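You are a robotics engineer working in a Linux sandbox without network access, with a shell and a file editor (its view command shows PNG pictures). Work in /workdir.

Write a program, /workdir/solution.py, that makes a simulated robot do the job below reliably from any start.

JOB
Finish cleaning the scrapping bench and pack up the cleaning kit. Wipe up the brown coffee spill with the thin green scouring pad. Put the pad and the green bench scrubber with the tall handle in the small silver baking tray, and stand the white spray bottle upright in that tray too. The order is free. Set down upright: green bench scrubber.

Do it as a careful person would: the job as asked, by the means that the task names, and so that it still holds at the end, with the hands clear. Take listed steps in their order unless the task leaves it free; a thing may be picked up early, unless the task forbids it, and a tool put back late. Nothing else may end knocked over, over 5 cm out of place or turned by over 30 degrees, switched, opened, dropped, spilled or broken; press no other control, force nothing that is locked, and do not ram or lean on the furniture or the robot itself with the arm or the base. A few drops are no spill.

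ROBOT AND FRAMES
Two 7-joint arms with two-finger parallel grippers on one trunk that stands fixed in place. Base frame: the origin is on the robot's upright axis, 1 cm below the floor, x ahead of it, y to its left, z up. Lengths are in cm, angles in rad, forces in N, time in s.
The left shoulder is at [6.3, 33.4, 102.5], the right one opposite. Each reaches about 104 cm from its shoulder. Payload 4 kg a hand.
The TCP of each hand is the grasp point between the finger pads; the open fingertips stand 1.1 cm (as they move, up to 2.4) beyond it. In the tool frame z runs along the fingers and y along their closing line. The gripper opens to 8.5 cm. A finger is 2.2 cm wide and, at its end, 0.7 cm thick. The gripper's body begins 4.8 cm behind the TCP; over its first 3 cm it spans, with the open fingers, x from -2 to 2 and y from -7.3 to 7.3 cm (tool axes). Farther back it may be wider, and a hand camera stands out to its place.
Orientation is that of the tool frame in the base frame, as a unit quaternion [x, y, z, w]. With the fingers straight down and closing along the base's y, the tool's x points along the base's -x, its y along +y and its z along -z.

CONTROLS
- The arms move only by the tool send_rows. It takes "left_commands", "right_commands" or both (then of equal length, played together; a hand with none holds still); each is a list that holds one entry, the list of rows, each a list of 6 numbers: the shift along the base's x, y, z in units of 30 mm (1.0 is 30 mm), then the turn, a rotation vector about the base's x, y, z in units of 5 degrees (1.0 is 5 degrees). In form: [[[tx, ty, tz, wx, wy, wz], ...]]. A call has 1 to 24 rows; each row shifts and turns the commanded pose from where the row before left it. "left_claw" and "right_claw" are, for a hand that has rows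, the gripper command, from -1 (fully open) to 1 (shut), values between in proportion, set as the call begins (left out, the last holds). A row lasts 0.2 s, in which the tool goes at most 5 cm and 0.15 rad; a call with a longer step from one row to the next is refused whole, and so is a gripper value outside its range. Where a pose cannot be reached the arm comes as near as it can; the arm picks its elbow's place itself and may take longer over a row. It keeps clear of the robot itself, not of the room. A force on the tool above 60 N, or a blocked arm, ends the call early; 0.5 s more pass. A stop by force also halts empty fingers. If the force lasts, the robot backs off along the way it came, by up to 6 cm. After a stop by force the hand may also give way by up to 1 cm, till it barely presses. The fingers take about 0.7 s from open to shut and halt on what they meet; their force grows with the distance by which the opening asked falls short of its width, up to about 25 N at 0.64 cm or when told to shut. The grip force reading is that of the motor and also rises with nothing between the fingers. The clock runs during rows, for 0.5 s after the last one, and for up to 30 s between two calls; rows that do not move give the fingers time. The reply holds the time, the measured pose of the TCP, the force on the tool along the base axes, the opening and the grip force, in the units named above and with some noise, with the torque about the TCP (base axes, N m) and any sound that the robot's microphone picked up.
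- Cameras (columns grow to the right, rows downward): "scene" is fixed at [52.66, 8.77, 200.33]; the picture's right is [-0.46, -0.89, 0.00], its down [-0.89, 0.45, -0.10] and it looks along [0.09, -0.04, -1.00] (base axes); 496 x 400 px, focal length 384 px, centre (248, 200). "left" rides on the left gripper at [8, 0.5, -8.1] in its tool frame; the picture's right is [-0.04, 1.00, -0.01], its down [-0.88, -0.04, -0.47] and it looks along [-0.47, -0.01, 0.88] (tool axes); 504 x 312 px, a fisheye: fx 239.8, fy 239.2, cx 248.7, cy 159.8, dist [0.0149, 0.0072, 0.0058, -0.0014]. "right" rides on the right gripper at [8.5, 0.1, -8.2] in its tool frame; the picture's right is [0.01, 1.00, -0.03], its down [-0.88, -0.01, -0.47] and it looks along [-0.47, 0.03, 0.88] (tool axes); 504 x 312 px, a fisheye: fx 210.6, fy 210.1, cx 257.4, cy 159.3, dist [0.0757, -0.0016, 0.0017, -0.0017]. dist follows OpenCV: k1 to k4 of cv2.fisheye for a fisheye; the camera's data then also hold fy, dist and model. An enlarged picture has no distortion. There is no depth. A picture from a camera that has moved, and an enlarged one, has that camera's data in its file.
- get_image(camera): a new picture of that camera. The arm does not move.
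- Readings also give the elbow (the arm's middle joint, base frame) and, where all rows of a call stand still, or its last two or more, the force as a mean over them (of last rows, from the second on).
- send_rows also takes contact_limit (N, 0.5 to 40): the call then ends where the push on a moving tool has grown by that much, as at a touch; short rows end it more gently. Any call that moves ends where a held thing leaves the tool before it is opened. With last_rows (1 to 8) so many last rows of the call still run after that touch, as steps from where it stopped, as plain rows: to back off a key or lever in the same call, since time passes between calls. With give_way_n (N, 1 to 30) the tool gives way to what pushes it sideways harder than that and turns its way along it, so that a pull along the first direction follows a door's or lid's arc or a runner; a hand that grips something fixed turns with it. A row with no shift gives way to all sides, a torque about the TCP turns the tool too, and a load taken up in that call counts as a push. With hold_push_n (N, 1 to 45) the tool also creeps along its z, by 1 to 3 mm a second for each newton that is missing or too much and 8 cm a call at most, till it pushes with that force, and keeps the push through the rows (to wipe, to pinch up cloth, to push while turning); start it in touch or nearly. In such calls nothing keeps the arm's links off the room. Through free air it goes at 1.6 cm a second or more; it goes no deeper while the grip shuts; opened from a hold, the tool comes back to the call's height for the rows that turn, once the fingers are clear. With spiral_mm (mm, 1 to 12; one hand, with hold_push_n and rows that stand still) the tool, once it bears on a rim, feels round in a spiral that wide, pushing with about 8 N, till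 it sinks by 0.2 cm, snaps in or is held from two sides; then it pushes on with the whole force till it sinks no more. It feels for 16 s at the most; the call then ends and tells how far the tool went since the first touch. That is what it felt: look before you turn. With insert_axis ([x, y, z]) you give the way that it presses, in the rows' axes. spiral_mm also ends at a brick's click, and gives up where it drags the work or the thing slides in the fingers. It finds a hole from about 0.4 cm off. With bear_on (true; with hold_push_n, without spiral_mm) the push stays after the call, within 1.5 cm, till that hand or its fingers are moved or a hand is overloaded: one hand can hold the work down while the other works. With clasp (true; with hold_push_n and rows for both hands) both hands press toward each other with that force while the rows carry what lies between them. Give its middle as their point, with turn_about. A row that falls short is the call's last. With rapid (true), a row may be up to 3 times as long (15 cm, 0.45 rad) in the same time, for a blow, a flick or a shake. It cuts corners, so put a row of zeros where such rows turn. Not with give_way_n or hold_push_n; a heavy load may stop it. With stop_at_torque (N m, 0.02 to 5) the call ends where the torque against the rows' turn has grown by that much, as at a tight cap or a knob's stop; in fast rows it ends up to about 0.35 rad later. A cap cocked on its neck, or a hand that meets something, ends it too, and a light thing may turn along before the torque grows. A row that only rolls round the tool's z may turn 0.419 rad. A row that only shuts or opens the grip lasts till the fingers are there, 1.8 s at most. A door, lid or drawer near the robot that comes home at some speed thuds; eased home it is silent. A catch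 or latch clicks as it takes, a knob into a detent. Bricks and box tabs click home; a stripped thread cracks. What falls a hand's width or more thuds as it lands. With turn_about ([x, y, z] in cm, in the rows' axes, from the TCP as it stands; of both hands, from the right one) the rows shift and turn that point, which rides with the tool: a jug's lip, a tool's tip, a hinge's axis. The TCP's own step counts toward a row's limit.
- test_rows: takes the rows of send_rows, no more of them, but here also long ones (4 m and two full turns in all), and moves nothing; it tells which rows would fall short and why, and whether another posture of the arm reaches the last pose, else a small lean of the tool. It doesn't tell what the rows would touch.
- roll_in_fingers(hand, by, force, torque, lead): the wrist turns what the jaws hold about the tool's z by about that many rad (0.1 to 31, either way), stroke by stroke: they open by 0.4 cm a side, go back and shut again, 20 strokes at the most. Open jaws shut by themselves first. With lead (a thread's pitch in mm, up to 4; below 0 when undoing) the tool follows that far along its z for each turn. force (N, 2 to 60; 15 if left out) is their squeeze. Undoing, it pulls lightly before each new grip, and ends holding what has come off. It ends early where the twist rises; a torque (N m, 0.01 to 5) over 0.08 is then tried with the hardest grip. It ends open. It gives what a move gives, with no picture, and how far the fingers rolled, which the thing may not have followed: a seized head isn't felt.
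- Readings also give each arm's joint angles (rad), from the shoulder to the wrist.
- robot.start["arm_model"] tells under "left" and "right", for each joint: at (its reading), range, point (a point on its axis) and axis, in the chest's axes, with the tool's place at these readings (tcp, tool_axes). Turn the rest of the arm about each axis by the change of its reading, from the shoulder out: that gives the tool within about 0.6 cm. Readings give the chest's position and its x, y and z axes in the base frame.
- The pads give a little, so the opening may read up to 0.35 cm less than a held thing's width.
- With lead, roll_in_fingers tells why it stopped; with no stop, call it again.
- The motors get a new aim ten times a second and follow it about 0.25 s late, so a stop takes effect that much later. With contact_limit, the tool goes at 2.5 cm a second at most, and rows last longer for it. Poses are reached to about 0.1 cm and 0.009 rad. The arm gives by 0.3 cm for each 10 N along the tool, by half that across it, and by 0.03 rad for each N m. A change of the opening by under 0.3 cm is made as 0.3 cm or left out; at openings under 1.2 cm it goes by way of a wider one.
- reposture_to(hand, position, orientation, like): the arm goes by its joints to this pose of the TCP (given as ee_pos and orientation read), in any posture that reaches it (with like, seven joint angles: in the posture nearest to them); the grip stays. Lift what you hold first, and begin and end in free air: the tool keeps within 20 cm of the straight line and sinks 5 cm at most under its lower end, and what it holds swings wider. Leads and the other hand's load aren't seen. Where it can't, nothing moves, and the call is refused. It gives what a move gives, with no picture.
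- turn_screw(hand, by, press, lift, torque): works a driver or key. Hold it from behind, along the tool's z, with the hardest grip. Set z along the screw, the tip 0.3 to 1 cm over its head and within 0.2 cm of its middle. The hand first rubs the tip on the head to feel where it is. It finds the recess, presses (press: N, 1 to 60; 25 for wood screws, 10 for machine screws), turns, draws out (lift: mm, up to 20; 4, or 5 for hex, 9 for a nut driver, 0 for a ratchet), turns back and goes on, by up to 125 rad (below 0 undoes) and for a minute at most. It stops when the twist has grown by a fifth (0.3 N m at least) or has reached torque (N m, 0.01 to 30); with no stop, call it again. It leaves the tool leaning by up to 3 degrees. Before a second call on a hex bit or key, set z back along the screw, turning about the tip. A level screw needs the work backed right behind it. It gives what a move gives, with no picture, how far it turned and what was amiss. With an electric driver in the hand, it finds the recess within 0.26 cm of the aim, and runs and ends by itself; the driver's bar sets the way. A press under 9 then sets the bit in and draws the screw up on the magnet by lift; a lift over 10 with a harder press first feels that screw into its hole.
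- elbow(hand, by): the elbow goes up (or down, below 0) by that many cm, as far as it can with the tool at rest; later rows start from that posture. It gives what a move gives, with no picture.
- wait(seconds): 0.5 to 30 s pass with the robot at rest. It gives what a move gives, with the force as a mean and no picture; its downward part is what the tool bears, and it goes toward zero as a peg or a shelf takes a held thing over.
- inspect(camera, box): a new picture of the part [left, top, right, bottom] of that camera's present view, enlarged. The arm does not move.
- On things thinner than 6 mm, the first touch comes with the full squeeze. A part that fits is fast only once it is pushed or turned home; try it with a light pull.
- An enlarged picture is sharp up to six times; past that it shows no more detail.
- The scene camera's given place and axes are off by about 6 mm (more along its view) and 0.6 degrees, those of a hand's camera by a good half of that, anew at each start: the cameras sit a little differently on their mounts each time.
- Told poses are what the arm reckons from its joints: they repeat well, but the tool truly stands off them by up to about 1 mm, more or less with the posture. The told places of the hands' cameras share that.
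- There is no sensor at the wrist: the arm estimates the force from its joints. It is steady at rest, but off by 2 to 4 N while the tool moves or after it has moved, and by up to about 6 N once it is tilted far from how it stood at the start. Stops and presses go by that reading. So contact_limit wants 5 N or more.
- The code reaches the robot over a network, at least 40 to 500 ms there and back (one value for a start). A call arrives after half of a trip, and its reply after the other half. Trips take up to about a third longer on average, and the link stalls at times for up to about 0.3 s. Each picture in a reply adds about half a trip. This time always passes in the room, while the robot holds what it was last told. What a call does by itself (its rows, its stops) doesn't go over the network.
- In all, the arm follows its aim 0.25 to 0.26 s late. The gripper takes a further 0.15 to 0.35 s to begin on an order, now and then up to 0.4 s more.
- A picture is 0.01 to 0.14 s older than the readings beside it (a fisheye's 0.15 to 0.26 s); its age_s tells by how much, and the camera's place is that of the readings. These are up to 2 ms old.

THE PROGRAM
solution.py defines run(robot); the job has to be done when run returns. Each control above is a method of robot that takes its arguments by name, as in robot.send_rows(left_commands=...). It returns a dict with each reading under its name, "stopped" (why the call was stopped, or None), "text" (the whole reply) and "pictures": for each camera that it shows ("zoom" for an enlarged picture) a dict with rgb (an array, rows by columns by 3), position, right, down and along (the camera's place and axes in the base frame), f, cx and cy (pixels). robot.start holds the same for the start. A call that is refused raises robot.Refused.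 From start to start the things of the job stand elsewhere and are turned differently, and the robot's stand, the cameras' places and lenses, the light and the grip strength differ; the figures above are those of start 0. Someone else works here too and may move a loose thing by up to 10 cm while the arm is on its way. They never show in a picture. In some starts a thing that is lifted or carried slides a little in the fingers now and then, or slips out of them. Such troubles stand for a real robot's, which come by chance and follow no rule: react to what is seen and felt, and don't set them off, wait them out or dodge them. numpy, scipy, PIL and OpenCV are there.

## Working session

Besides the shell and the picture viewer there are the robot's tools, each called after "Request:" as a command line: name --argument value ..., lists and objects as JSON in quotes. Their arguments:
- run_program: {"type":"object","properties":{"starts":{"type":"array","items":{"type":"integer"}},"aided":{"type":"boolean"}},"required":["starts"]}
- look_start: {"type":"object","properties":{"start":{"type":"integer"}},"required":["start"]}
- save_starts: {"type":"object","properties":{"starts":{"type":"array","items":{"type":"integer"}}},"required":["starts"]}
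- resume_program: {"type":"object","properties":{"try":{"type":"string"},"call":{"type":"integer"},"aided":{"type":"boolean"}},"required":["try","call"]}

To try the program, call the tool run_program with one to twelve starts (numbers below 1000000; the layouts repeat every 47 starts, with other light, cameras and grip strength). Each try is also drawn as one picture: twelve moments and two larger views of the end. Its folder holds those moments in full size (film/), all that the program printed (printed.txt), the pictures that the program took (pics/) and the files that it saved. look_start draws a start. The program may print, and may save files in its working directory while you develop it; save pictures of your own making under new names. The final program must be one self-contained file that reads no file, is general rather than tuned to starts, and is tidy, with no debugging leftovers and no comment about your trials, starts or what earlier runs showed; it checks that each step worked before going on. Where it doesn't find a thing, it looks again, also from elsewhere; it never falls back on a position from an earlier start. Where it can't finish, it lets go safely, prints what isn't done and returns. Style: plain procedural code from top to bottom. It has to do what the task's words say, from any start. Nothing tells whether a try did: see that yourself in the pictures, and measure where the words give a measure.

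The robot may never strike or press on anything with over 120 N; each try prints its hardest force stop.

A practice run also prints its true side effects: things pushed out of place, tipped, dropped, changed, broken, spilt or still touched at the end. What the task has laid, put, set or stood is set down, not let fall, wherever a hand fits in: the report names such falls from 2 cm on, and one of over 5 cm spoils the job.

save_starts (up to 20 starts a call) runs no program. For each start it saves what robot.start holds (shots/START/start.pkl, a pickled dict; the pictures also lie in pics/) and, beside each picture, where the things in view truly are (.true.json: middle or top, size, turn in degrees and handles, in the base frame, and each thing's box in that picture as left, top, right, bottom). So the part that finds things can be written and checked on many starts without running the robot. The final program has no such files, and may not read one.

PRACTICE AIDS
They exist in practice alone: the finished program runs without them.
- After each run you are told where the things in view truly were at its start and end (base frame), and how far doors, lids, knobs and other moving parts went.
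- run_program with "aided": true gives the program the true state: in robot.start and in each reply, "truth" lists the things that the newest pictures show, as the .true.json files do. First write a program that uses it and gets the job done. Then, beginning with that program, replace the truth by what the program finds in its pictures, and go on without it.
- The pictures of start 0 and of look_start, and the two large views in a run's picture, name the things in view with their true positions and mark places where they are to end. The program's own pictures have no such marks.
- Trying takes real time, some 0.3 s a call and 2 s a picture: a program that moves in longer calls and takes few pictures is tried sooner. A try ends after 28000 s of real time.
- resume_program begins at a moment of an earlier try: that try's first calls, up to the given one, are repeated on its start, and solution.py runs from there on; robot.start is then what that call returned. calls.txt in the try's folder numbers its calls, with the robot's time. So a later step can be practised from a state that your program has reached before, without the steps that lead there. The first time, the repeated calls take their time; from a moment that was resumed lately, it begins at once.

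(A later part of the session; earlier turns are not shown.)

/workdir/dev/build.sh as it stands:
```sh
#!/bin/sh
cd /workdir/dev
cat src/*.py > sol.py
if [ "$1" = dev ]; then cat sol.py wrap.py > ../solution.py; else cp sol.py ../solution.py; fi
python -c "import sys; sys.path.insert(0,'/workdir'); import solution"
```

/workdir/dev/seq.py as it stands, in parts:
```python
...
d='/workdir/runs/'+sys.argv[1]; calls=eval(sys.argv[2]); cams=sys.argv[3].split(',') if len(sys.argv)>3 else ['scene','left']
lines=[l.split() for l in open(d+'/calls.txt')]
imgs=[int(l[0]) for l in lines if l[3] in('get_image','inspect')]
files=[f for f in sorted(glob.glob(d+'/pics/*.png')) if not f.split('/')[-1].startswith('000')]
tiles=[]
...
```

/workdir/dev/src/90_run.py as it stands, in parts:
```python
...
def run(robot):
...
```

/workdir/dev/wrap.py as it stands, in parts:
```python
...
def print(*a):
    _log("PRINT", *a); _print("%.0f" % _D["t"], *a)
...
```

View /tmp/v.png

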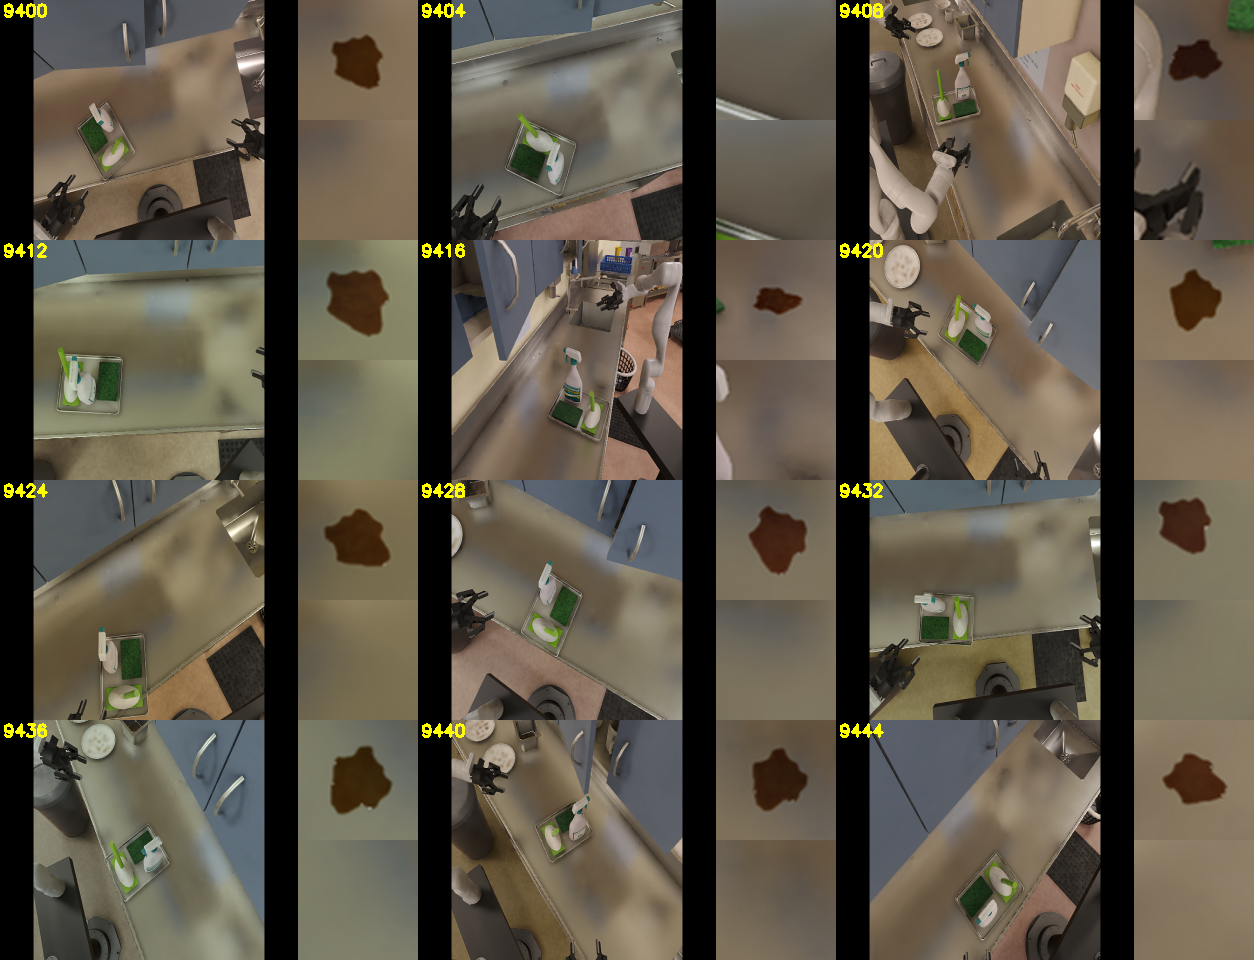

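View /workdir/runs/053_start9420/film.png

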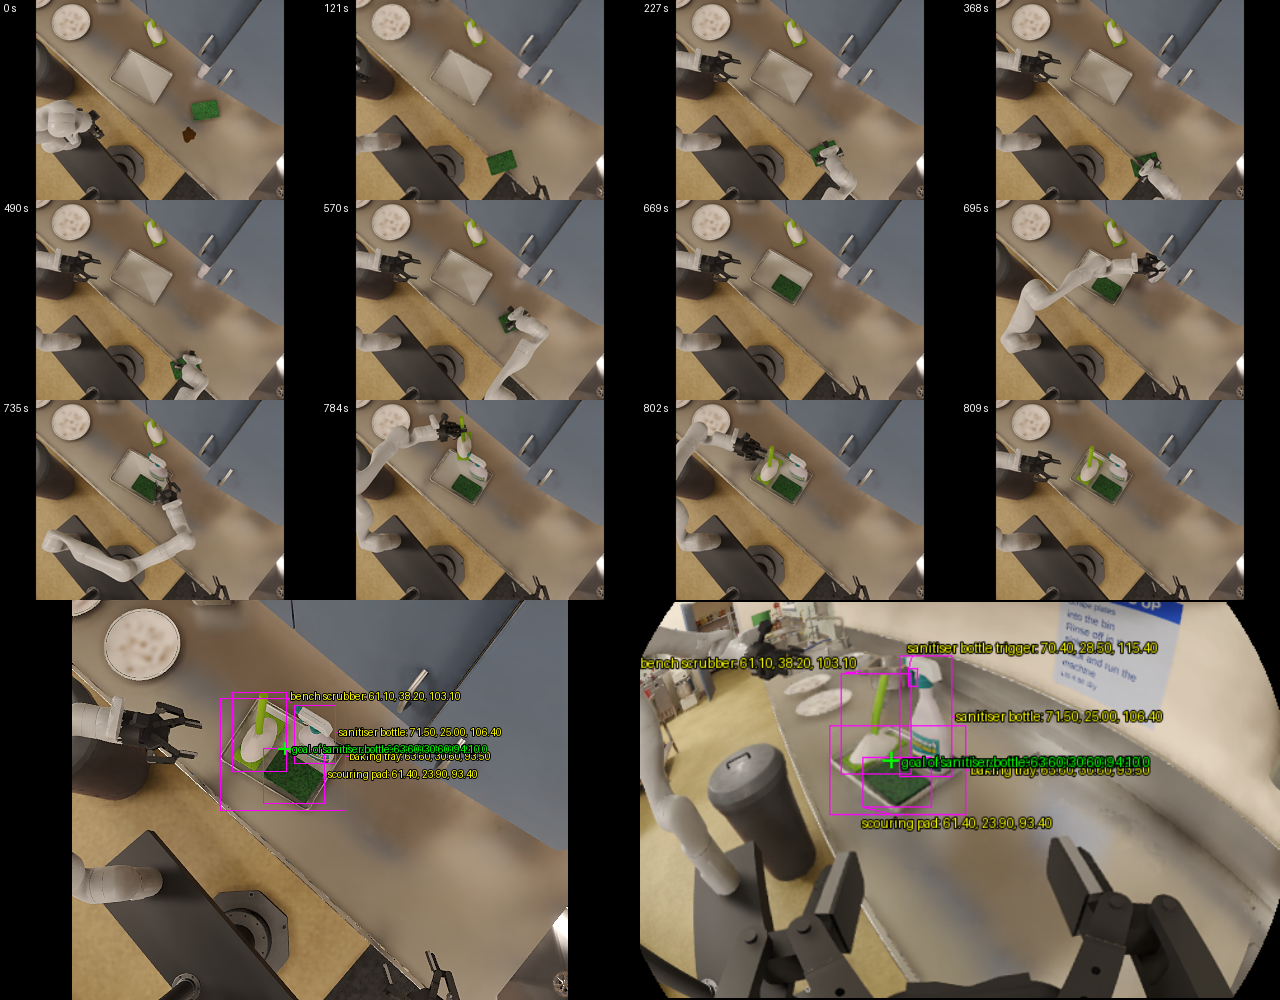

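```bash
cd /workdir/runs/053_start9420; cut -c1-150 calls.txt | sed -n 60,200p; ls pics | wc -l
```

```text
60 140.2 s reposture_to
61 142.1 s reposture_to
62 143.9 s reposture_to
63 148.9 s reposture_to
64 149.3 s get_image
65 149.4 s get_image
66 149.5 s get_image
67 152.3 s send_rows
68 153.6 s send_rows
69 155.2 s send_rows
70 156.6 s send_rows
71 158.9 s send_rows
72 160.1 s send_rows
73 160.5 s get_image
74 160.6 s get_image
75 160.7 s get_image
76 166.2 s reposture_to
77 168.3 s wait
78 168.6 s get_image
79 168.8 s get_image
80 168.9 s get_image
81 173.0 s send_rows
82 178.0 s reposture_to
83 182.0 s reposture_to
84 184.9 s reposture_to
85 186.5 s send_rows
86 186.8 s get_image
87 187.0 s get_image
88 187.1 s get_image
89 193.1 s reposture_to
90 194.1 s reposture_to
91 197.7 s reposture_to
92 198.1 s get_image
93 198.3 s get_image
94 198.4 s get_image
95 202.4 s send_rows
96 204.6 s send_rows
97 205.0 s get_image
98 205.1 s get_image
99 210.9 s send_rows
100 216.3 s send_rows
101 221.6 s send_rows
102 223.2 s send_rows
103 223.6 s get_image
104 223.7 s get_image
105 226.1 s send_rows
106 227.0 s reposture_to
107 227.4 s get_image
108 227.5 s get_image
109 227.7 s get_image
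110 231.7 s send_rows
111 233.9 s send_rows
112 234.3 s get_image
113 234.4 s get_image
114 239.4 s send_rows
115 239.8 s get_image
116 239.9 s get_image
117 241.8 s send_rows
118 243.0 s send_rows
119 246.7 s reposture_to
120 248.7 s reposture_to
121 250.5 s reposture_to
122 252.3 s reposture_to
123 254.3 s reposture_to
124 259.4 s reposture_to
125 259.8 s get_image
126 259.9 s get_image
127 260.0 s get_image
128 262.7 s send_rows
129 264.1 s send_rows
130 265.9 s send_rows
131 267.2 s send_rows
132 269.6 s send_rows
133 270.8 s send_rows
134 271.1 s get_image
135 271.3 s get_image
136 271.4 s get_image
137 278.4 s reposture_to
138 284.4 s reposture_to
139 287.1 s reposture_to
140 289.1 s wait
141 289.5 s get_image
142 289.6 s get_image
143 289.8 s get_image
144 293.8 s send_rows
145 297.4 s reposture_to
146 301.8 s reposture_to
147 305.6 s reposture_to
148 307.1 s send_rows
149 307.5 s get_image
150 307.6 s get_image
151 307.8 s get_image
152 314.5 s reposture_to
153 317.6 s reposture_to
154 319.4 s reposture_to
155 319.7 s get_image
156 319.9 s get_image
157 320.0 s get_image
158 324.4 s send_rows
159 327.1 s send_rows
160 327.4 s get_image
161 327.6 s get_image
162 333.5 s send_rows
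163 338.9 s send_rows
164 344.3 s send_rows
165 345.8 s send_rows
166 346.2 s get_image
167 346.3 s get_image
168 348.8 s send_rows
169 350.4 s reposture_to
170 350.8 s get_image
171 350.9 s get_image
172 351.0 s get_image
173 355.0 s send_rows
174 357.3 s send_rows
175 357.6 s get_image
176 357.8 s get_image
177 363.6 s send_rows
178 367.8 s send_rows
179 368.1 s get_image
180 368.3 s get_image
181 370.7 s send_rows
182 371.1 s get_image
183 371.2 s get_image
184 373.1 s send_rows
185 374.3 s send_rows
186 378.0 s reposture_to
187 379.9 s reposture_to
188 381.8 s reposture_to
189 383.7 s reposture_to
190 385.5 s reposture_to
191 390.6 s reposture_to
192 391.0 s get_image
193 391.1 s get_image
194 391.2 s get_image
195 393.9 s send_rows
196 395.2 s send_rows
197 396.8 s send_rows
198 398.0 s send_rows
199 400.4 s send_rows
200 401.5 s send_rows
400
```

View /workdir/runs/053_start9404/film.png

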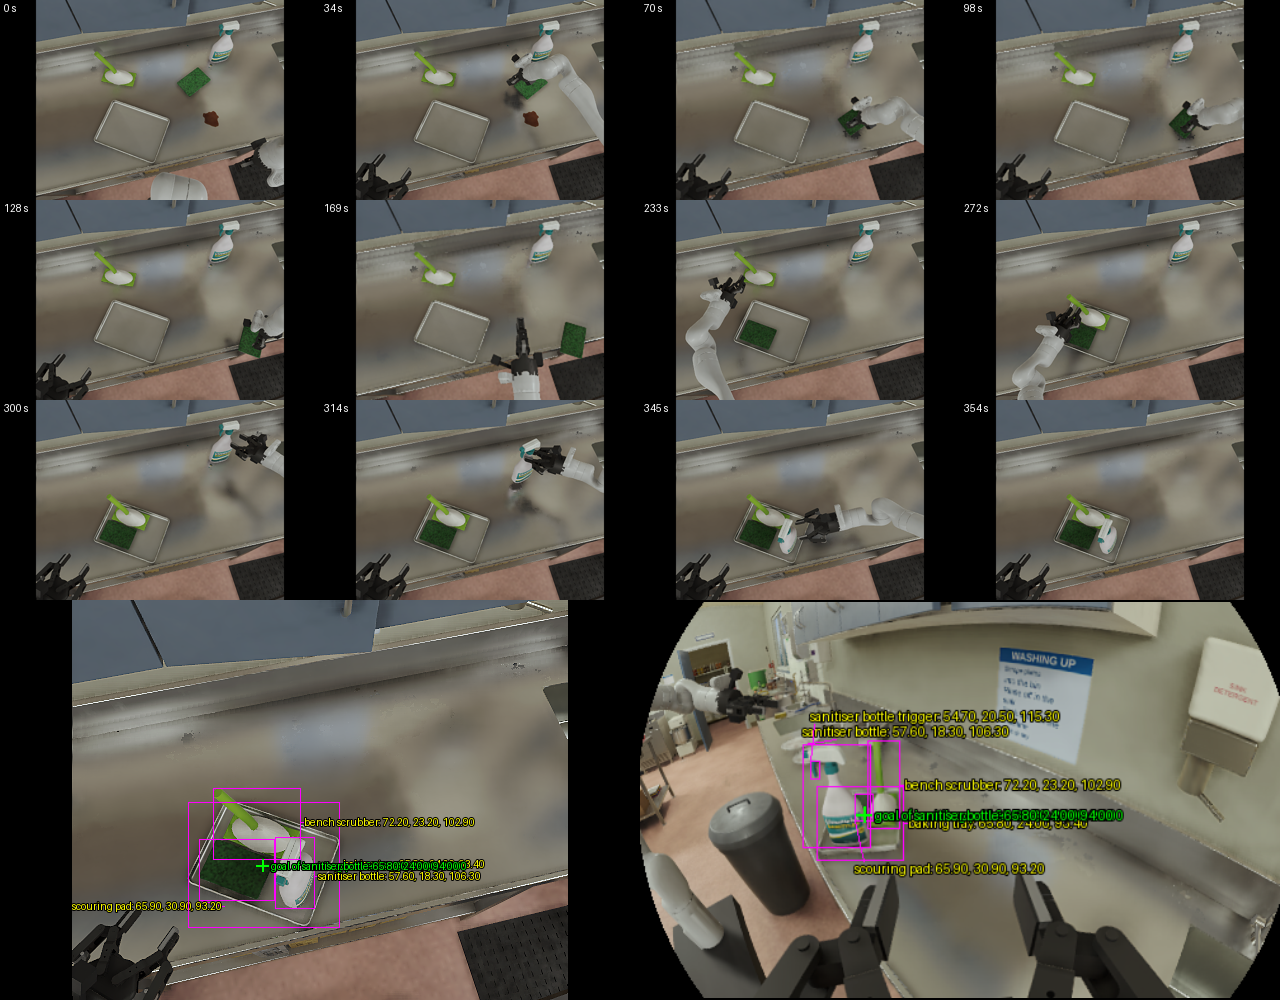

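```bash
cd /workdir/runs/053_start9420; grep -n wait calls.txt; ls pics | head -150 | tr '\n' ' '; python - <<'E'
import glob,cv2,numpy as np
calls=[l.split() for l in open('calls.txt')]
imgs=[int(c[0]) for c in calls if c[-1]=='get_image']
waits=[int(c[0]) for c in calls if c[-1]=='wait']
pics=sorted(glob.glob('pics/*.png')); print(len(pics),len(imgs))
E
```

```text
77:77 168.3 s wait
140:140 289.1 s wait
205:205 410.3 s wait
269:269 530.9 s wait
000_left.json 000_left.png 000_right.json 000_right.png 000_scene.json 000_scene.png 005_scene.json 005_scene.png 006_left.json 006_left.png 007_right.json 007_right.png 013_scene.json 013_scene.png 014_left.json 014_left.png 015_right.json 015_right.png 019_scene.json 019_scene.png 020_right.json 020_right.png 026_scene.json 026_scene.png 027_right.json 027_right.png 033_scene.json 033_scene.png 034_right.json 034_right.png 040_scene.json 040_scene.png 041_right.json 041_right.png 047_scene.json 047_scene.png 048_right.json 048_right.png 051_scene.json 051_scene.png 052_left.json 052_left.png 053_right.json 053_right.png 057_scene.json 057_scene.png 058_right.json 058_right.png 060_scene.json 060_scene.png 061_right.json 061_right.png 070_scene.json 070_scene.png 071_left.json 071_left.png 072_right.json 072_right.png 084_scene.json 084_scene.png 085_left.json 085_left.png 086_right.json 086_right.png 094_scene.json 094_scene.png 095_left.json 095_left.png 096_right.json 096_right.png 099_scene.json 099_scene.png 100_left.json 100_left.png 101_right.json 101_right.png 108_scene.json 108_scene.png 109_left.json 109_left.png 110_right.json 110_right.png 115_scene.json 115_scene.png 116_left.json 116_left.png 117_right.json 117_right.png 120_scene.json 120_scene.png 121_right.json 121_right.png 127_scene.json 127_scene.png 128_right.json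 128_right.png 131_scene.json 131_scene.png 132_left.json 132_left.png 133_right.json 133_right.png 136_scene.json 136_scene.png 137_right.json 137_right.png 139_scene.json 139_scene.png 140_right.json 140_right.png 153_scene.json 153_scene.png 154_left.json 154_left.png 155_right.json 155_right.png 162_scene.json 162_scene.png 163_left.json 163_left.png 164_right.json 164_right.png 170_scene.json 170_scene.png 171_left.json 171_left.png 172_right.json 172_right.png 179_scene.json 179_scene.png 180_left.json 180_left.png 181_right.json 181_right.png 185_scene.json 185_scene.png 186_left.json 186_left.png 187_right.json 187_right.png 190_scene.json 190_scene.png 191_right.json 191_right.png 197_scene.json 197_scene.png 198_right.json 198_right.png 201_scene.json 201_scene.png 200 197
```

```bash
cd /workdir/dev; cat > waits.py <<'E'
"""waits.py RUN: the pictures before and after each wait call of a clean run."""
import glob,cv2,numpy as np,sys
d='/workdir/runs/'+sys.argv[1]
calls=[l.split() for l in open(d+'/calls.txt')]
imgs=[int(c[0]) for c in calls if c[-1]=='get_image']
waits=[int(a) for a in sys.argv[2:]] or [int(c[0]) for c in calls if c[-1]=='wait']
pics=sorted(glob.glob(d+'/pics/*.png'),key=lambda p:int(p.split('/')[-1].split('_')[0]))[3:]
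rows=[]
for w in waits:
    k=np.searchsorted(imgs,w); row=[]
    for j in (k-3,k-2,k,k+1,k+2):
        im=cv2.imread(pics[j]); im=cv2.resize(im,(330,250),interpolation=cv2.INTER_AREA); cv2.putText(im,f'{imgs[j]} {pics[j].split("_")[-1][:-4]}',(3,16),0,.55,(0,255,255),2); row.append(im)
    rows.append(np.hstack(row))
cv2.imwrite('/tmp/v.png',np.vstack(rows))
E
python waits.py 053_start9420
```

```text
(no output)
```

View /tmp/v.png

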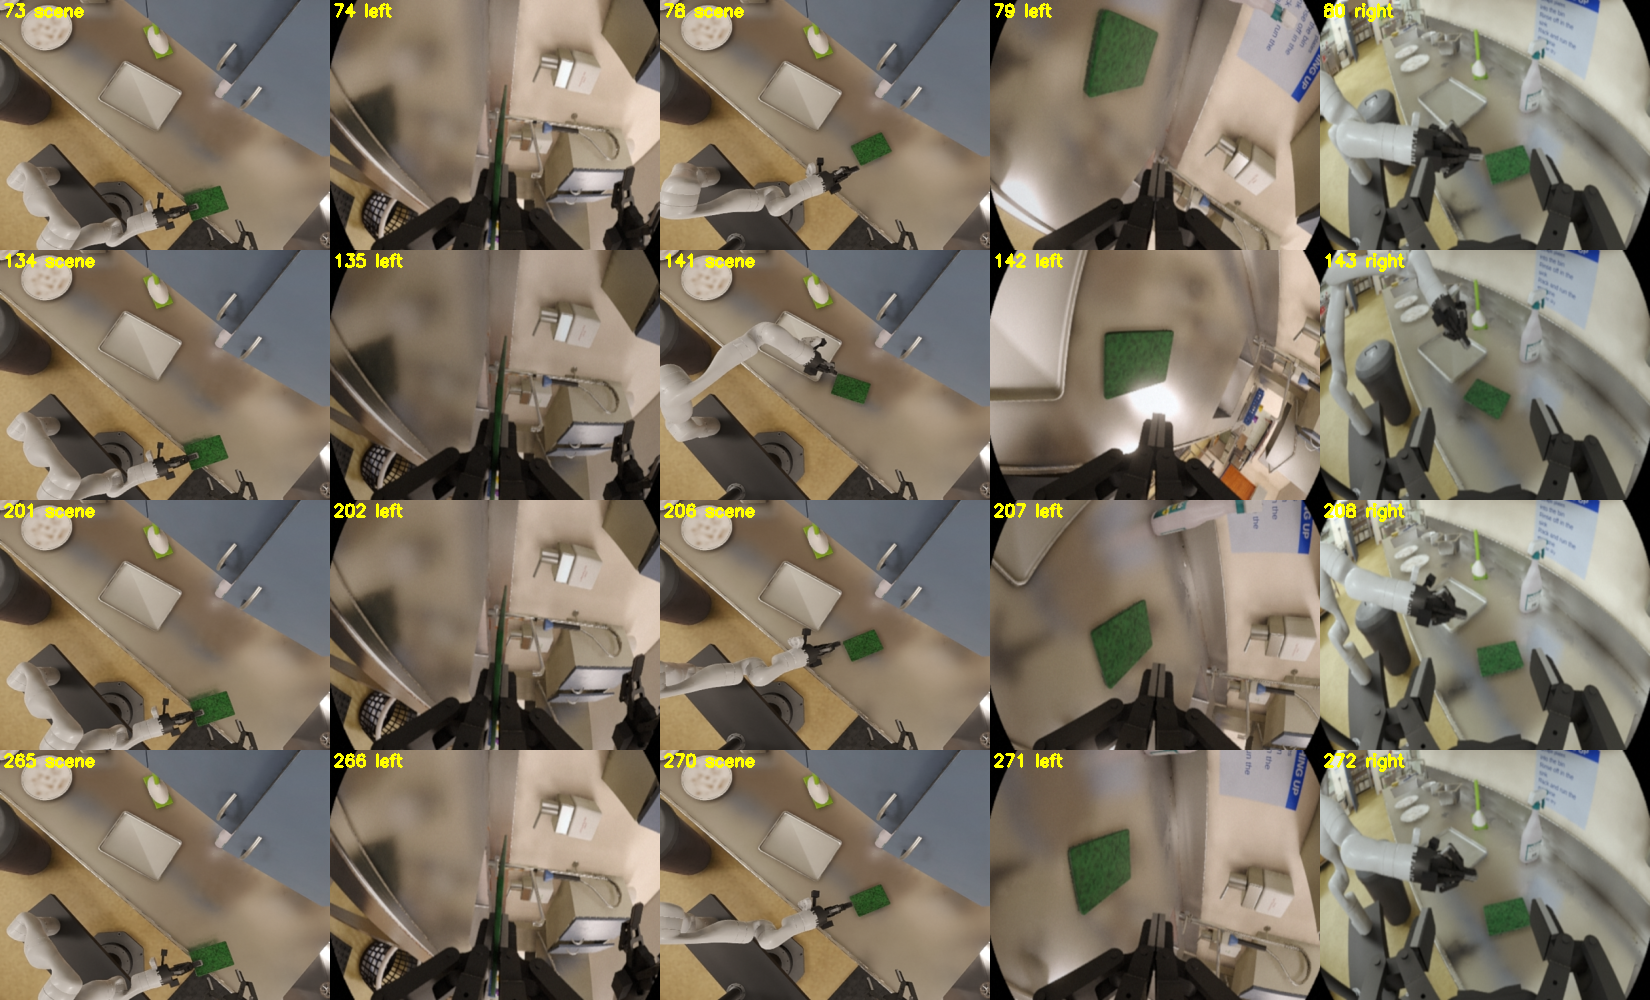

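```bash
cd /workdir/dev; cat slips.py; cat wrap.py; cat f.sh; ./build.sh dev
```

```text
import sys,glob,re,numpy as np
for f in sorted(glob.glob(f'/workdir/runs/{sys.argv[1]}_*/log.txt')):
    last=None; out=[]
    for l in open(f):
        m=re.search(r'w([\d.]+) .*in\[(.*?)\] z(\S+) tilt(\S+)',l)
        if 'send' in l or 'repo' in l:
            if not m: last=None; continue
            p=np.array(m[2].split(),float)
            if last is not None and np.linalg.norm(p-last)>.45: out.append(f"{l.split()[0]}:w{m[1]} {(p-last).round(1)} tilt{m[4]}")
            last=p
    print(f.split('/')[3],'; '.join(out[:8]))


# ================================================================ DEV WRAPPER (logging only)
import pickle as _pk, traceback as _tb
_run = run; _LIMIT = 1100
_D = {"truth": {}, "log": [], "shots": [], "world": None, "t": 0.0, "pics": [], "calls": 0}
def _log(*a):
    _D["log"].append("%4d %6.1f " % (_D["calls"], _D["t"]) + " ".join(str(x) for x in a))
def _f(v, p=1): return "[" + " ".join("%.*f" % (p, x) for x in np.ravel(v)) + "]"
def _err(name, pose):
    t = _D["truth"].get(name)
    if not t or "yaw" not in t: return "no truth"
    h = {"pad": 0.45, "tray": 1.0, "scrubber": 10.2, "bottle": 13.5}[name]
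    c = placed(pose, [(-0.3 if name == "bottle" else 0, 0, h)])[0]
    return "err %s yaw %.1f lean %.1f/%s" % (_f(c - t["centre"]), wrap(spot_of(pose)[2] - t["yaw"], 180 if name in ("pad", "tray") else 360), lean(pose), t.get("tilt"))
def _inhand(rep):
    w = _D["world"]
    if not w or not w["load"]: return ""
    t, h = _D["truth"].get(w["load"]["name"]), w["load"]["hand"]
    if not t: return ""
    T = tool_now({"readings": rep}, h)
    return "in%s z%.1f tilt%s" % (_f(placed(np.linalg.inv(T), [t["centre"]])[0]), t["centre"][2] - w["setup"][18], t.get("tilt"))
class _R:
    def __init__(s, r): s.r = r; s.start = r.start; s.Refused = r.Refused; s.note(r.start)
    def note(s, rep):
        for t in rep.get("truth", []) or []:
            n = t["name"].split()[-1]
            if "centre" in t:
                o, w = _D["truth"].get(n), _D["world"]; _D["truth"][n] = t
                if o and w and n in FEET and n != w["load"].get("name") and not (n == "pad" and w["pressing"]) and length(np.subtract(o["centre"], t["centre"])) > 0.35:
                    _log("MOVED", n, _f(np.subtract(t["centre"], o["centre"])), t.get("tilt"))
        _D["t"] = rep.get("t", _D["t"])
    def __getattr__(s, k):
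        def f(**kw):
            _D["calls"] += 1
            if _D["t"] > _LIMIT: raise KeyboardInterrupt("time abort")
            try: rep = getattr(s.r, k)(**kw)
            except s.Refused as e:
                _log("REFUSED", k, e, _f(kw.get("like", []), 2), _f(_D.get(kw.get("hand"), []), 2)); raise
            s.note(rep)
            if k in ("get_image", "inspect"):
                for c, p in rep["pictures"].items():
                    _D["pics"].append((kw["camera"], {**p, "rgb": cv2.imencode(".png", p["rgb"])[1]}))
            else:
                h = kw.get("hand") or ("left" if "left_commands" in kw else "right")
                extra = {a: round(b, 2) for a, b in kw.items() if isinstance(b, (int, float))}
                _log(" ", k[:4], h[0], len(kw.get(h + "_commands", [[]])[0]) or "", _f(rep[h + "_ee_pos"]), "F" + _f(rep[h + "_contact_force"], 0), "w%.2f" % rep[h + "_width"], extra or "", (rep["stopped"] or "")[:60], _inhand(rep))
                _D[h] = rep[h + "_joint angles"]
            return rep
        return f
def _wrap(name, after=None):
    g = globals()[name]
    def f(*a, **kw):
        if after is None: _log(name, *[x if isinstance(x, str) else x.__name__ for x in a if isinstance(x, str) or type(x) is type(_log)])
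        out = g(*a, **kw)
        if after: after(out, *a)
        return out
    f.__name__ = name
    globals()[name] = f
def _state(w): return _pk.loads(_pk.dumps({k: ({a: b for a, b in v.items() if a not in ("pictures", "rgb")} if k in ("readings", "scene") else v) for k, v in w.items() if k != "models"}))
def _views(out, robot, w, *a):
    _D["world"] = w
    _D["shots"].append({"world": _state(w), "pics": _D["pics"], "truth": dict(_D["truth"]), "t": _D["t"], "call": _D["calls"]}); _D["pics"] = []
    _log("views #%d" % (len(_D["shots"]) - 1), len(out))
def _fit(out, *a): _D.setdefault("fits", []).append(out)
def _loc(out, w, name, views, *a):
    fits = _D.pop("fits", [])
    m = "m%.2f" % max(fits, key=lambda x: x["evidence"])["match"] if fits else ""
    _log("   ", name, "OK" if out else "NOT FOUND", m, *([_f(spot_of(w["poses"][name])), _err(name, w["poses"][name])] if name in w["poses"] else []))
def _locl(out, w, views, *a): _loc(out, w, w["load"]["name"], views)
for _n in ("wipe_spill", "pack_pad", "pinch_pad", "lay_pad", "take_hold", "set_down", "press_pad", "drag", "slide_pad", "survey", "let_go", "stand_up", "step_away", "nudge_pad", "set_aside", "set_upright"):
    if _n in globals(): _wrap(_n)
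_wrap("take_views", _views); _wrap("fit", _fit); _wrap("locate", _loc); _wrap("locate_fallen", _loc); _wrap("draw_back", lambda out, r, w, h, n, way: _loc(out, w, n, None))
_print = print
def print(*a):
    _log("PRINT", *a); _print("%.0f" % _D["t"], *a)
def run(robot):
    t0 = time.process_time()
    if not robot.start.get('pictures'):
        robot.start['pictures']=robot.get_image(camera='scene')['pictures']; _log('resumed')
    try: _run(_R(robot))
    except BaseException:
        _log(_tb.format_exc()); _print(_tb.format_exc()[-400:] if "Keyb" not in _tb.format_exc() else _tb.format_exc()[-12:])
    finally:
        _print("t %.0f cpu %.0f" % (_D["t"], time.process_time() - t0))
        open("log.txt", "w").write("\n".join(_D["log"]) + "\n"); _pk.dump(_D["shots"], open("shots.pkl", "wb"))
#!/bin/bash
./lg.sh $1 $2 $3 | grep -v '^  File\|^    [~^a-z]\|^Trace\|^      \|^Keyb' | sed 's/force on the tool change[d]*//; s/{right_claw.*}\|{left_claw.*}/J/' | cut -c1-${4:-112}
```

Request:
run_program --starts '[9420,9408,9401,9405,9409,9413,9417,9421,9425,9429,9433,9437]' --aided true

```text
start 9420: the program ran to its end; ended at 362 s after 196 calls; force stops 0; side effects: none; picture: runs/054_start9420/film.png
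truly, at the start (base frame, cm): scouring pad middle [77.3, -8.5, 93.0], turned 146.0 degrees; baking tray middle [63.6, 30.6, 93.5], turned -74.0 degrees; bench scrubber middle [87.9, 45.9, 102.7], turned -110.0 degrees; sanitiser bottle middle [93.7, 8.1, 106.0], turned 178.0 degrees
truly, at the end (base frame, cm): scouring pad middle [61.3, 24.2, 93.4], turned 104.0 degrees; baking tray middle [63.6, 30.6, 93.5], turned -74.0 degrees; bench scrubber middle [61.1, 38.8, 103.1], turned -164.0 degrees; sanitiser bottle middle [71.1, 26.8, 106.4], turned -77.0 degrees; sanitiser bottle trigger middle [70.3, 30.4, 115.4], turned to -0.0 degrees (shut 0.0, open 20.0)
truly, parts that move: sanitiser bottle trigger turns from 0 (shut) to 20 (open) degrees: -0 at the start, -0 to -0 on the way, -0 at the end; cloth cupboard right door turns from 0 (shut) to 105 (open) degrees: 0 at the start, 0 to 0 on the way, 0 at the end
361 Done: the spill is wiped up and the kit stands in the tray.
t 361 cpu 73

start 9408: the program ran to its end; ended at 506 s after 262 calls; force stops 0; side effects: none; picture: runs/054_start9408/film.png
truly, at the start (base frame, cm): scouring pad middle [73.2, -11.5, 92.6], turned 147.0 degrees; baking tray middle [61.4, 14.1, 93.1], turned 168.0 degrees; bench scrubber middle [73.3, 35.0, 102.3], turned -145.0 degrees; sanitiser bottle middle [94.1, -36.8, 105.6], turned -157.0 degrees
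truly, at the end (base frame, cm): scouring pad middle [65.8, 9.2, 93.0], turned 168.0 degrees; baking tray middle [61.4, 14.1, 93.1], turned 168.0 degrees; bench scrubber middle [53.1, 15.7, 102.7], turned -102.0 degrees; sanitiser bottle middle [69.2, 18.0, 106.0], turned 166.0 degrees; sanitiser bottle trigger middle [72.7, 17.1, 115.0], turned to -0.0 degrees (shut 0.0, open 20.0)
truly, parts that move: rinse tap lever turns from 0 (shut) to 60 (open) degrees: -0 at the start, -0 to -0 on the way, -0 at the end; sanitiser bottle trigger turns from 0 (shut) to 20 (open) degrees: -0 at the start, -0 to -0 on the way, -0 at the end
243 Trouble: the bottle is not where it was
272 Trouble: the bottle is not where it was
302 Trouble: the bottle is not where it was
504 Done: the spill is wiped up and the kit stands in the tray.
t 504 cpu 110

start 9401: the program ran to its end; ended at 403 s after 209 calls; force stops 0; side effects: none; picture: runs/054_start9401/film.png
truly, at the start (base frame, cm): scouring pad middle [80.2, -16.8, 92.1], turned 96.0 degrees; baking tray middle [58.0, 39.5, 92.6], turned 124.0 degrees; bench scrubber middle [93.1, 15.0, 101.8], turned 38.0 degrees; sanitiser bottle middle [97.6, -5.2, 105.1], turned 79.0 degrees
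truly, at the end (base frame, cm): scouring pad middle [58.5, 32.5, 92.5], turned 124.0 degrees; baking tray middle [58.0, 39.5, 92.6], turned 124.0 degrees; bench scrubber middle [53.8, 46.1, 102.2], turned 33.0 degrees; sanitiser bottle middle [66.8, 37.4, 105.5], turned 123.0 degrees; sanitiser bottle trigger middle [68.8, 34.3, 114.5], turned to -0.0 degrees (shut 0.0, open 20.0)
truly, parts that move: sanitiser bottle trigger turns from 0 (shut) to 20 (open) degrees: -0 at the start, -0 to -0 on the way, -0 at the end
402 Done: the spill is wiped up and the kit stands in the tray.
t 402 cpu 72

start 9405: the program ran to its end; ended at 495 s after 251 calls; force stops 0; side effects: none; picture: runs/054_start9405/film.png
truly, at the start (base frame, cm): scouring pad middle [73.4, -19.8, 92.0], turned -134.0 degrees; baking tray middle [57.8, 11.0, 92.5], turned -166.0 degrees; bench scrubber middle [89.7, 29.9, 101.7], turned -32.0 degrees; sanitiser bottle middle [75.9, -39.0, 105.0], turned 31.0 degrees
truly, at the end (base frame, cm): scouring pad middle [64.1, 8.7, 92.4], turned -165.0 degrees; baking tray middle [57.8, 11.0, 92.5], turned -166.0 degrees; bench scrubber middle [49.6, 8.9, 102.1], turned -76.0 degrees; sanitiser bottle middle [63.0, 18.3, 105.4], turned -164.0 degrees; sanitiser bottle trigger middle [66.6, 19.3, 114.5], turned to -0.0 degrees (shut 0.0, open 20.0)
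truly, parts that move: sanitiser bottle trigger turns from 0 (shut) to 20 (open) degrees: -0 at the start, -0 to -0 on the way, -0 at the end
376 Trouble: there is no way to carry the bottle
376 Trouble: there is no way to carry the bottle
493 Done: the spill is wiped up and the kit stands in the tray.
t 493 cpu 92

start 9409: the program ran to its end; ended at 342 s after 203 calls; force stops 0; side effects: none; picture: runs/054_start9409/film.png
truly, at the start (base frame, cm): scouring pad middle [58.4, -0.2, 93.2], turned -6.0 degrees; baking tray middle [60.4, 25.2, 93.8], turned 174.0 degrees; bench scrubber middle [87.0, -42.9, 102.9], turned 24.0 degrees; sanitiser bottle middle [91.0, 26.9, 106.3], turned -73.0 degrees
truly, at the end (base frame, cm): scouring pad middle [66.4, 28.9, 93.6], turned -6.0 degrees; baking tray middle [60.4, 25.2, 93.8], turned 174.0 degrees; bench scrubber middle [52.0, 26.1, 103.3], turned 85.0 degrees; sanitiser bottle middle [66.8, 18.8, 106.7], turned 174.0 degrees; sanitiser bottle trigger middle [70.5, 18.4, 115.7], turned to -0.0 degrees (shut 0.0, open 20.0)
truly, parts that move: cloth cupboard right door turns from 0 (shut) to 105 (open) degrees: 0 at the start, 0 to 0 on the way, 0 at the end; sanitiser bottle trigger turns from 0 (shut) to 20 (open) degrees: -0 at the start, -0 to -0 on the way, -0 at the end; mug cupboard left door turns from 0 (shut) to 105 (open) degrees: 17.7 at the start, 17.7 to 17.7 on the way, 17.7 at the end; rinse tap lever turns from 0 (shut) to 60 (open) degrees: -0 at the start, -0 to -0 on the way, -0 at the end
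341 Done: the spill is wiped up and the kit stands in the tray.
t 341 cpu 69

start 9413: the program ran to its end; ended at 355 s after 207 calls; force stops 0; side effects: none; picture: runs/054_start9413/film.png
truly, at the start (base frame, cm): scouring pad middle [73.0, -15.7, 91.5], turned -107.0 degrees; baking tray middle [66.6, 22.8, 92.0], turned 79.0 degrees; bench scrubber middle [94.4, 13.1, 101.2], turned -35.0 degrees; sanitiser bottle middle [87.6, -14.8, 104.5], turned -7.0 degrees
truly, at the end (base frame, cm): scouring pad middle [63.8, 29.2, 91.9], turned -101.0 degrees; baking tray middle [66.6, 22.8, 92.0], turned 79.0 degrees; bench scrubber middle [65.2, 15.0, 101.6], turned -11.0 degrees; sanitiser bottle middle [73.5, 28.0, 104.9], turned 78.0 degrees; sanitiser bottle trigger middle [72.7, 24.4, 113.9], turned to -0.0 degrees (shut 0.0, open 20.0)
truly, parts that move: sanitiser bottle trigger turns from 0 (shut) to 20 (open) degrees: -0 at the start, -0 to -0 on the way, -0 at the end
354 Done: the spill is wiped up and the kit stands in the tray.
t 354 cpu 71

start 9417: the program ran to its end; ended at 389 s after 202 calls; force stops 0; side effects: none; picture: runs/054_start9417/film.png
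truly, at the start (base frame, cm): scouring pad middle [74.6, -14.4, 91.8], turned 99.0 degrees; baking tray middle [64.9, 26.1, 92.3], turned -145.0 degrees; bench scrubber middle [93.2, 10.8, 101.5], turned -132.0 degrees; sanitiser bottle middle [96.3, -7.4, 104.8], turned -46.0 degrees
truly, at the end (base frame, cm): scouring pad middle [67.3, 33.3, 92.2], turned -146.0 degrees; baking tray middle [64.9, 26.1, 92.3], turned -145.0 degrees; bench scrubber middle [70.6, 23.7, 101.9], turned -146.0 degrees; sanitiser bottle middle [55.2, 22.9, 105.2], turned -55.0 degrees; sanitiser bottle trigger middle [53.1, 25.9, 114.2], turned to -0.0 degrees (shut 0.0, open 20.0)
truly, parts that move: sanitiser bottle trigger turns from 0 (shut) to 20 (open) degrees: -0 at the start, -0 to -0 on the way, -0 at the end; rinse tap lever turns from 0 (shut) to 60 (open) degrees: -0 at the start, -0 to -0 on the way, -0 at the end
387 Done: the spill is wiped up and the kit stands in the tray.
t 387 cpu 73

start 9421: the program ran to its end; ended at 498 s after 254 calls; force stops 0; side effects: none; picture: runs/054_start9421/film.png
truly, at the start (base frame, cm): scouring pad middle [94.9, 0.2, 92.4], turned -86.0 degrees; baking tray middle [58.0, 17.4, 93.0], turned -160.0 degrees; bench scrubber middle [86.8, 20.5, 102.1], turned 56.0 degrees; sanitiser bottle middle [78.1, -17.0, 105.5], turned 120.0 degrees
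truly, at the end (base frame, cm): scouring pad middle [65.0, 15.6, 92.8], turned 18.0 degrees; baking tray middle [58.0, 17.4, 93.0], turned -160.0 degrees; bench scrubber middle [50.7, 14.7, 102.5], turned 110.0 degrees; sanitiser bottle middle [62.4, 24.9, 105.9], turned -161.0 degrees; sanitiser bottle trigger middle [65.9, 26.1, 114.9], turned to -0.0 degrees (shut 0.0, open 20.0)
truly, parts that move: sanitiser bottle trigger turns from 0 (shut) to 20 (open) degrees: -0 at the start, -0 to -0 on the way, -0 at the end; rinse tap lever turns from 0 (shut) to 60 (open) degrees: -0 at the start, -0 to -0 on the way, -0 at the end
496 Done: the spill is wiped up and the kit stands in the tray.
t 496 cpu 87

start 9425: the program ran to its end; ended at 431 s after 232 calls; force stops 0; side effects: none; picture: runs/054_start9425/film.png
truly, at the start (base frame, cm): scouring pad middle [91.0, 3.4, 92.5], turned -91.0 degrees; baking tray middle [62.5, 28.1, 93.1], turned -5.0 degrees; bench scrubber middle [90.3, 42.6, 102.2], turned -131.0 degrees; sanitiser bottle middle [86.2, -12.0, 105.5], turned -34.0 degrees
truly, at the end (base frame, cm): scouring pad middle [68.9, 31.6, 92.9], turned 176.0 degrees; baking tray middle [62.5, 28.1, 93.1], turned -5.0 degrees; bench scrubber middle [54.7, 28.7, 102.6], turned -95.0 degrees; sanitiser bottle middle [68.4, 22.1, 105.9], turned -6.0 degrees; sanitiser bottle trigger middle [64.8, 22.5, 115.0], turned to -0.0 degrees (shut 0.0, open 20.0)
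truly, parts that move: sanitiser bottle trigger turns from 0 (shut) to 20 (open) degrees: -0 at the start, -0 to -0 on the way, -0 at the end
430 Done: the spill is wiped up and the kit stands in the tray.
t 430 cpu 77

start 9429: the program ran to its end; ended at 447 s after 196 calls; force stops 0; side effects: none; picture: runs/054_start9429/film.png
truly, at the start (base frame, cm): scouring pad middle [74.2, -11.9, 92.4], turned 144.0 degrees; baking tray middle [58.6, 21.6, 93.0], turned -136.0 degrees; bench scrubber middle [85.6, 17.7, 102.1], turned 179.0 degrees; sanitiser bottle middle [92.6, -8.3, 105.5], turned 98.0 degrees
truly, at the end (base frame, cm): scouring pad middle [60.1, 28.8, 92.8], turned -136.0 degrees; baking tray middle [58.6, 21.6, 93.0], turned -136.0 degrees; bench scrubber middle [53.1, 16.2, 102.5], turned 134.0 degrees; sanitiser bottle middle [67.1, 21.9, 105.9], turned 43.0 degrees; sanitiser bottle trigger middle [64.5, 19.4, 114.9], turned to -0.0 degrees (shut 0.0, open 20.0)
truly, parts that move: sanitiser bottle trigger turns from 0 (shut) to 20 (open) degrees: -0 at the start, -0 to -0 on the way, -0 at the end
444 Done: the spill is wiped up and the kit stands in the tray.
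t 444 cpu 66

start 9433: the program ran to its end; ended at 445 s after 210 calls; force stops 0; side effects: none; picture: runs/054_start9433/film.png
truly, at the start (base frame, cm): scouring pad middle [92.7, -7.8, 93.3], turned 67.0 degrees; baking tray middle [63.1, 22.0, 93.8], turned 53.0 degrees; bench scrubber middle [89.8, 15.5, 103.0], turned 59.0 degrees; sanitiser bottle middle [90.3, -27.9, 106.3], turned -135.0 degrees
truly, at the end (base frame, cm): scouring pad middle [62.7, 29.5, 93.7], turned 56.0 degrees; baking tray middle [63.2, 22.1, 93.8], turned 53.0 degrees; bench scrubber middle [58.1, 15.2, 103.4], turned 144.0 degrees; sanitiser bottle middle [71.4, 23.5, 106.7], turned -116.0 degrees; sanitiser bottle trigger middle [73.0, 26.8, 115.7], turned to -0.0 degrees (shut 0.0, open 20.0)
truly, parts that move: sanitiser bottle trigger turns from 0 (shut) to 20 (open) degrees: -0 at the start, -0 to -0 on the way, -0 at the end; rinse tap lever turns from 0 (shut) to 60 (open) degrees: -0 at the start, -0 to -0 on the way, -0 at the end
443 Done: the spill is wiped up and the kit stands in the tray.
t 443 cpu 74

start 9437: the program ran to its end; ended at 360 s after 202 calls; force stops 0; side effects: none; picture: runs/054_start9437/film.png
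truly, at the start (base frame, cm): scouring pad middle [62.8, -1.7, 92.8], turned -53.0 degrees; baking tray middle [65.4, 30.7, 93.4], turned 80.0 degrees; bench scrubber middle [88.4, 11.6, 102.5], turned 13.0 degrees; sanitiser bottle middle [85.8, -12.5, 105.9], turned 75.0 degrees
truly, at the end (base frame, cm): scouring pad middle [70.6, 35.5, 93.2], turned 79.0 degrees; baking tray middle [65.4, 30.7, 93.4], turned 80.0 degrees; bench scrubber middle [64.0, 23.1, 102.9], turned -10.0 degrees; sanitiser bottle middle [61.2, 37.9, 106.3], turned 79.0 degrees; sanitiser bottle trigger middle [60.5, 34.3, 115.3], turned to -0.0 degrees (shut 0.0, open 20.0)
truly, parts that move: sanitiser bottle trigger turns from 0 (shut) to 20 (open) degrees: -0 at the start, -0 to -0 on the way, -0 at the end
359 Done: the spill is wiped up and the kit stands in the tray.
t 359 cpu 69
```

```bash
cd /workdir/dev; cat lg.sh; grep -n PRINT ../runs/054_start9408/log.txt ../runs/054_start9405/log.txt | cut -c1-130; python slips.py 054
```

```text
#!/bin/sh
# lg.sh run from to : compact log (drops side locates that are fine and idle repostures)
python - "$@" <<'P'
import sys,re,glob
f=glob.glob(f'/workdir/runs/{sys.argv[1]}/log.txt')[0]; a,b=(int(sys.argv[2]),int(sys.argv[3])) if len(sys.argv)>3 else (0,9999)
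first=False; out=[]; last={}
for l in open(f):
    p=l.split()
    if not p or not p[0].isdigit(): print(l.rstrip()); continue
    if not a<=int(p[0])<=b: continue
    if p[2]=='views': first=True; v=p[3]; continue
    if p[2] in('pad','tray','scrubber','bottle'):
        m=re.search(r'err \[(.*?)\] yaw (\S+)',l); bad='NOT' in l or not m or max(abs(float(x)) for x in m[1].split())>.7 or abs(float(m[2]))>3
        if first or bad: print('   ',v,' '.join(p[2:]).replace('lean 0.0/0','').replace('OK ',''))
        first=False; continue
    if p[2]=='repo':
        pos=[round(float(x)) for x in re.search(r'\[(.*?)\]',l)[1].split()]
        if last.get(p[3])!=pos or 'stop' in l: print(p[0],'repo',p[3],*pos,l[l.index('stop'):].strip() if 'stop' in l else '')
        last[p[3]]=pos; continue
    print(p[0],re.sub(r'stopped in row (\d+) \(\w+ hand\): the ',r'STOP\1 ',' '.join(p[2:])).replace("contact_limit","cl").replace("'",""))
P
../runs/054_start9408/log.txt:155: 113  243.0 PRINT Trouble: the bottle is not where it was
../runs/054_start9408/log.txt:177: 128  272.5 PRINT Trouble: the bottle is not where it was
../runs/054_start9408/log.txt:199: 143  302.1 PRINT Trouble: the bottle is not where it was
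../runs/054_start9408/log.txt:355: 262  504.1 PRINT Done: the spill is wiped up and the kit stands in the tray.
../runs/054_start9405/log.txt:240: 180  376.0 PRINT Trouble: there is no way to carry the bottle
../runs/054_start9405/log.txt:247: 183  376.0 PRINT Trouble: there is no way to carry the bottle
../runs/054_start9405/log.txt:333: 251  493.2 PRINT Done: the spill is wiped up and the kit stands in the tray.
054_start9401 
054_start9405 
054_start9408 
054_start9409 
054_start9413 
054_start9417 
054_start9420 124:w3.04 [0.1 0.  0.5] tilt6
054_start9421 29:w2.96 [-0.5  0.  -0.2] tilt3; 161:w2.96 [-0.6  0.  -0.1] tilt2
054_start9425 
054_start9429 
054_start9433 89:w0.48 [-0.5  0.   0.3] tilt33
054_start9437 128:w3.07 [-0.5  0.1  0. ] tilt1
```

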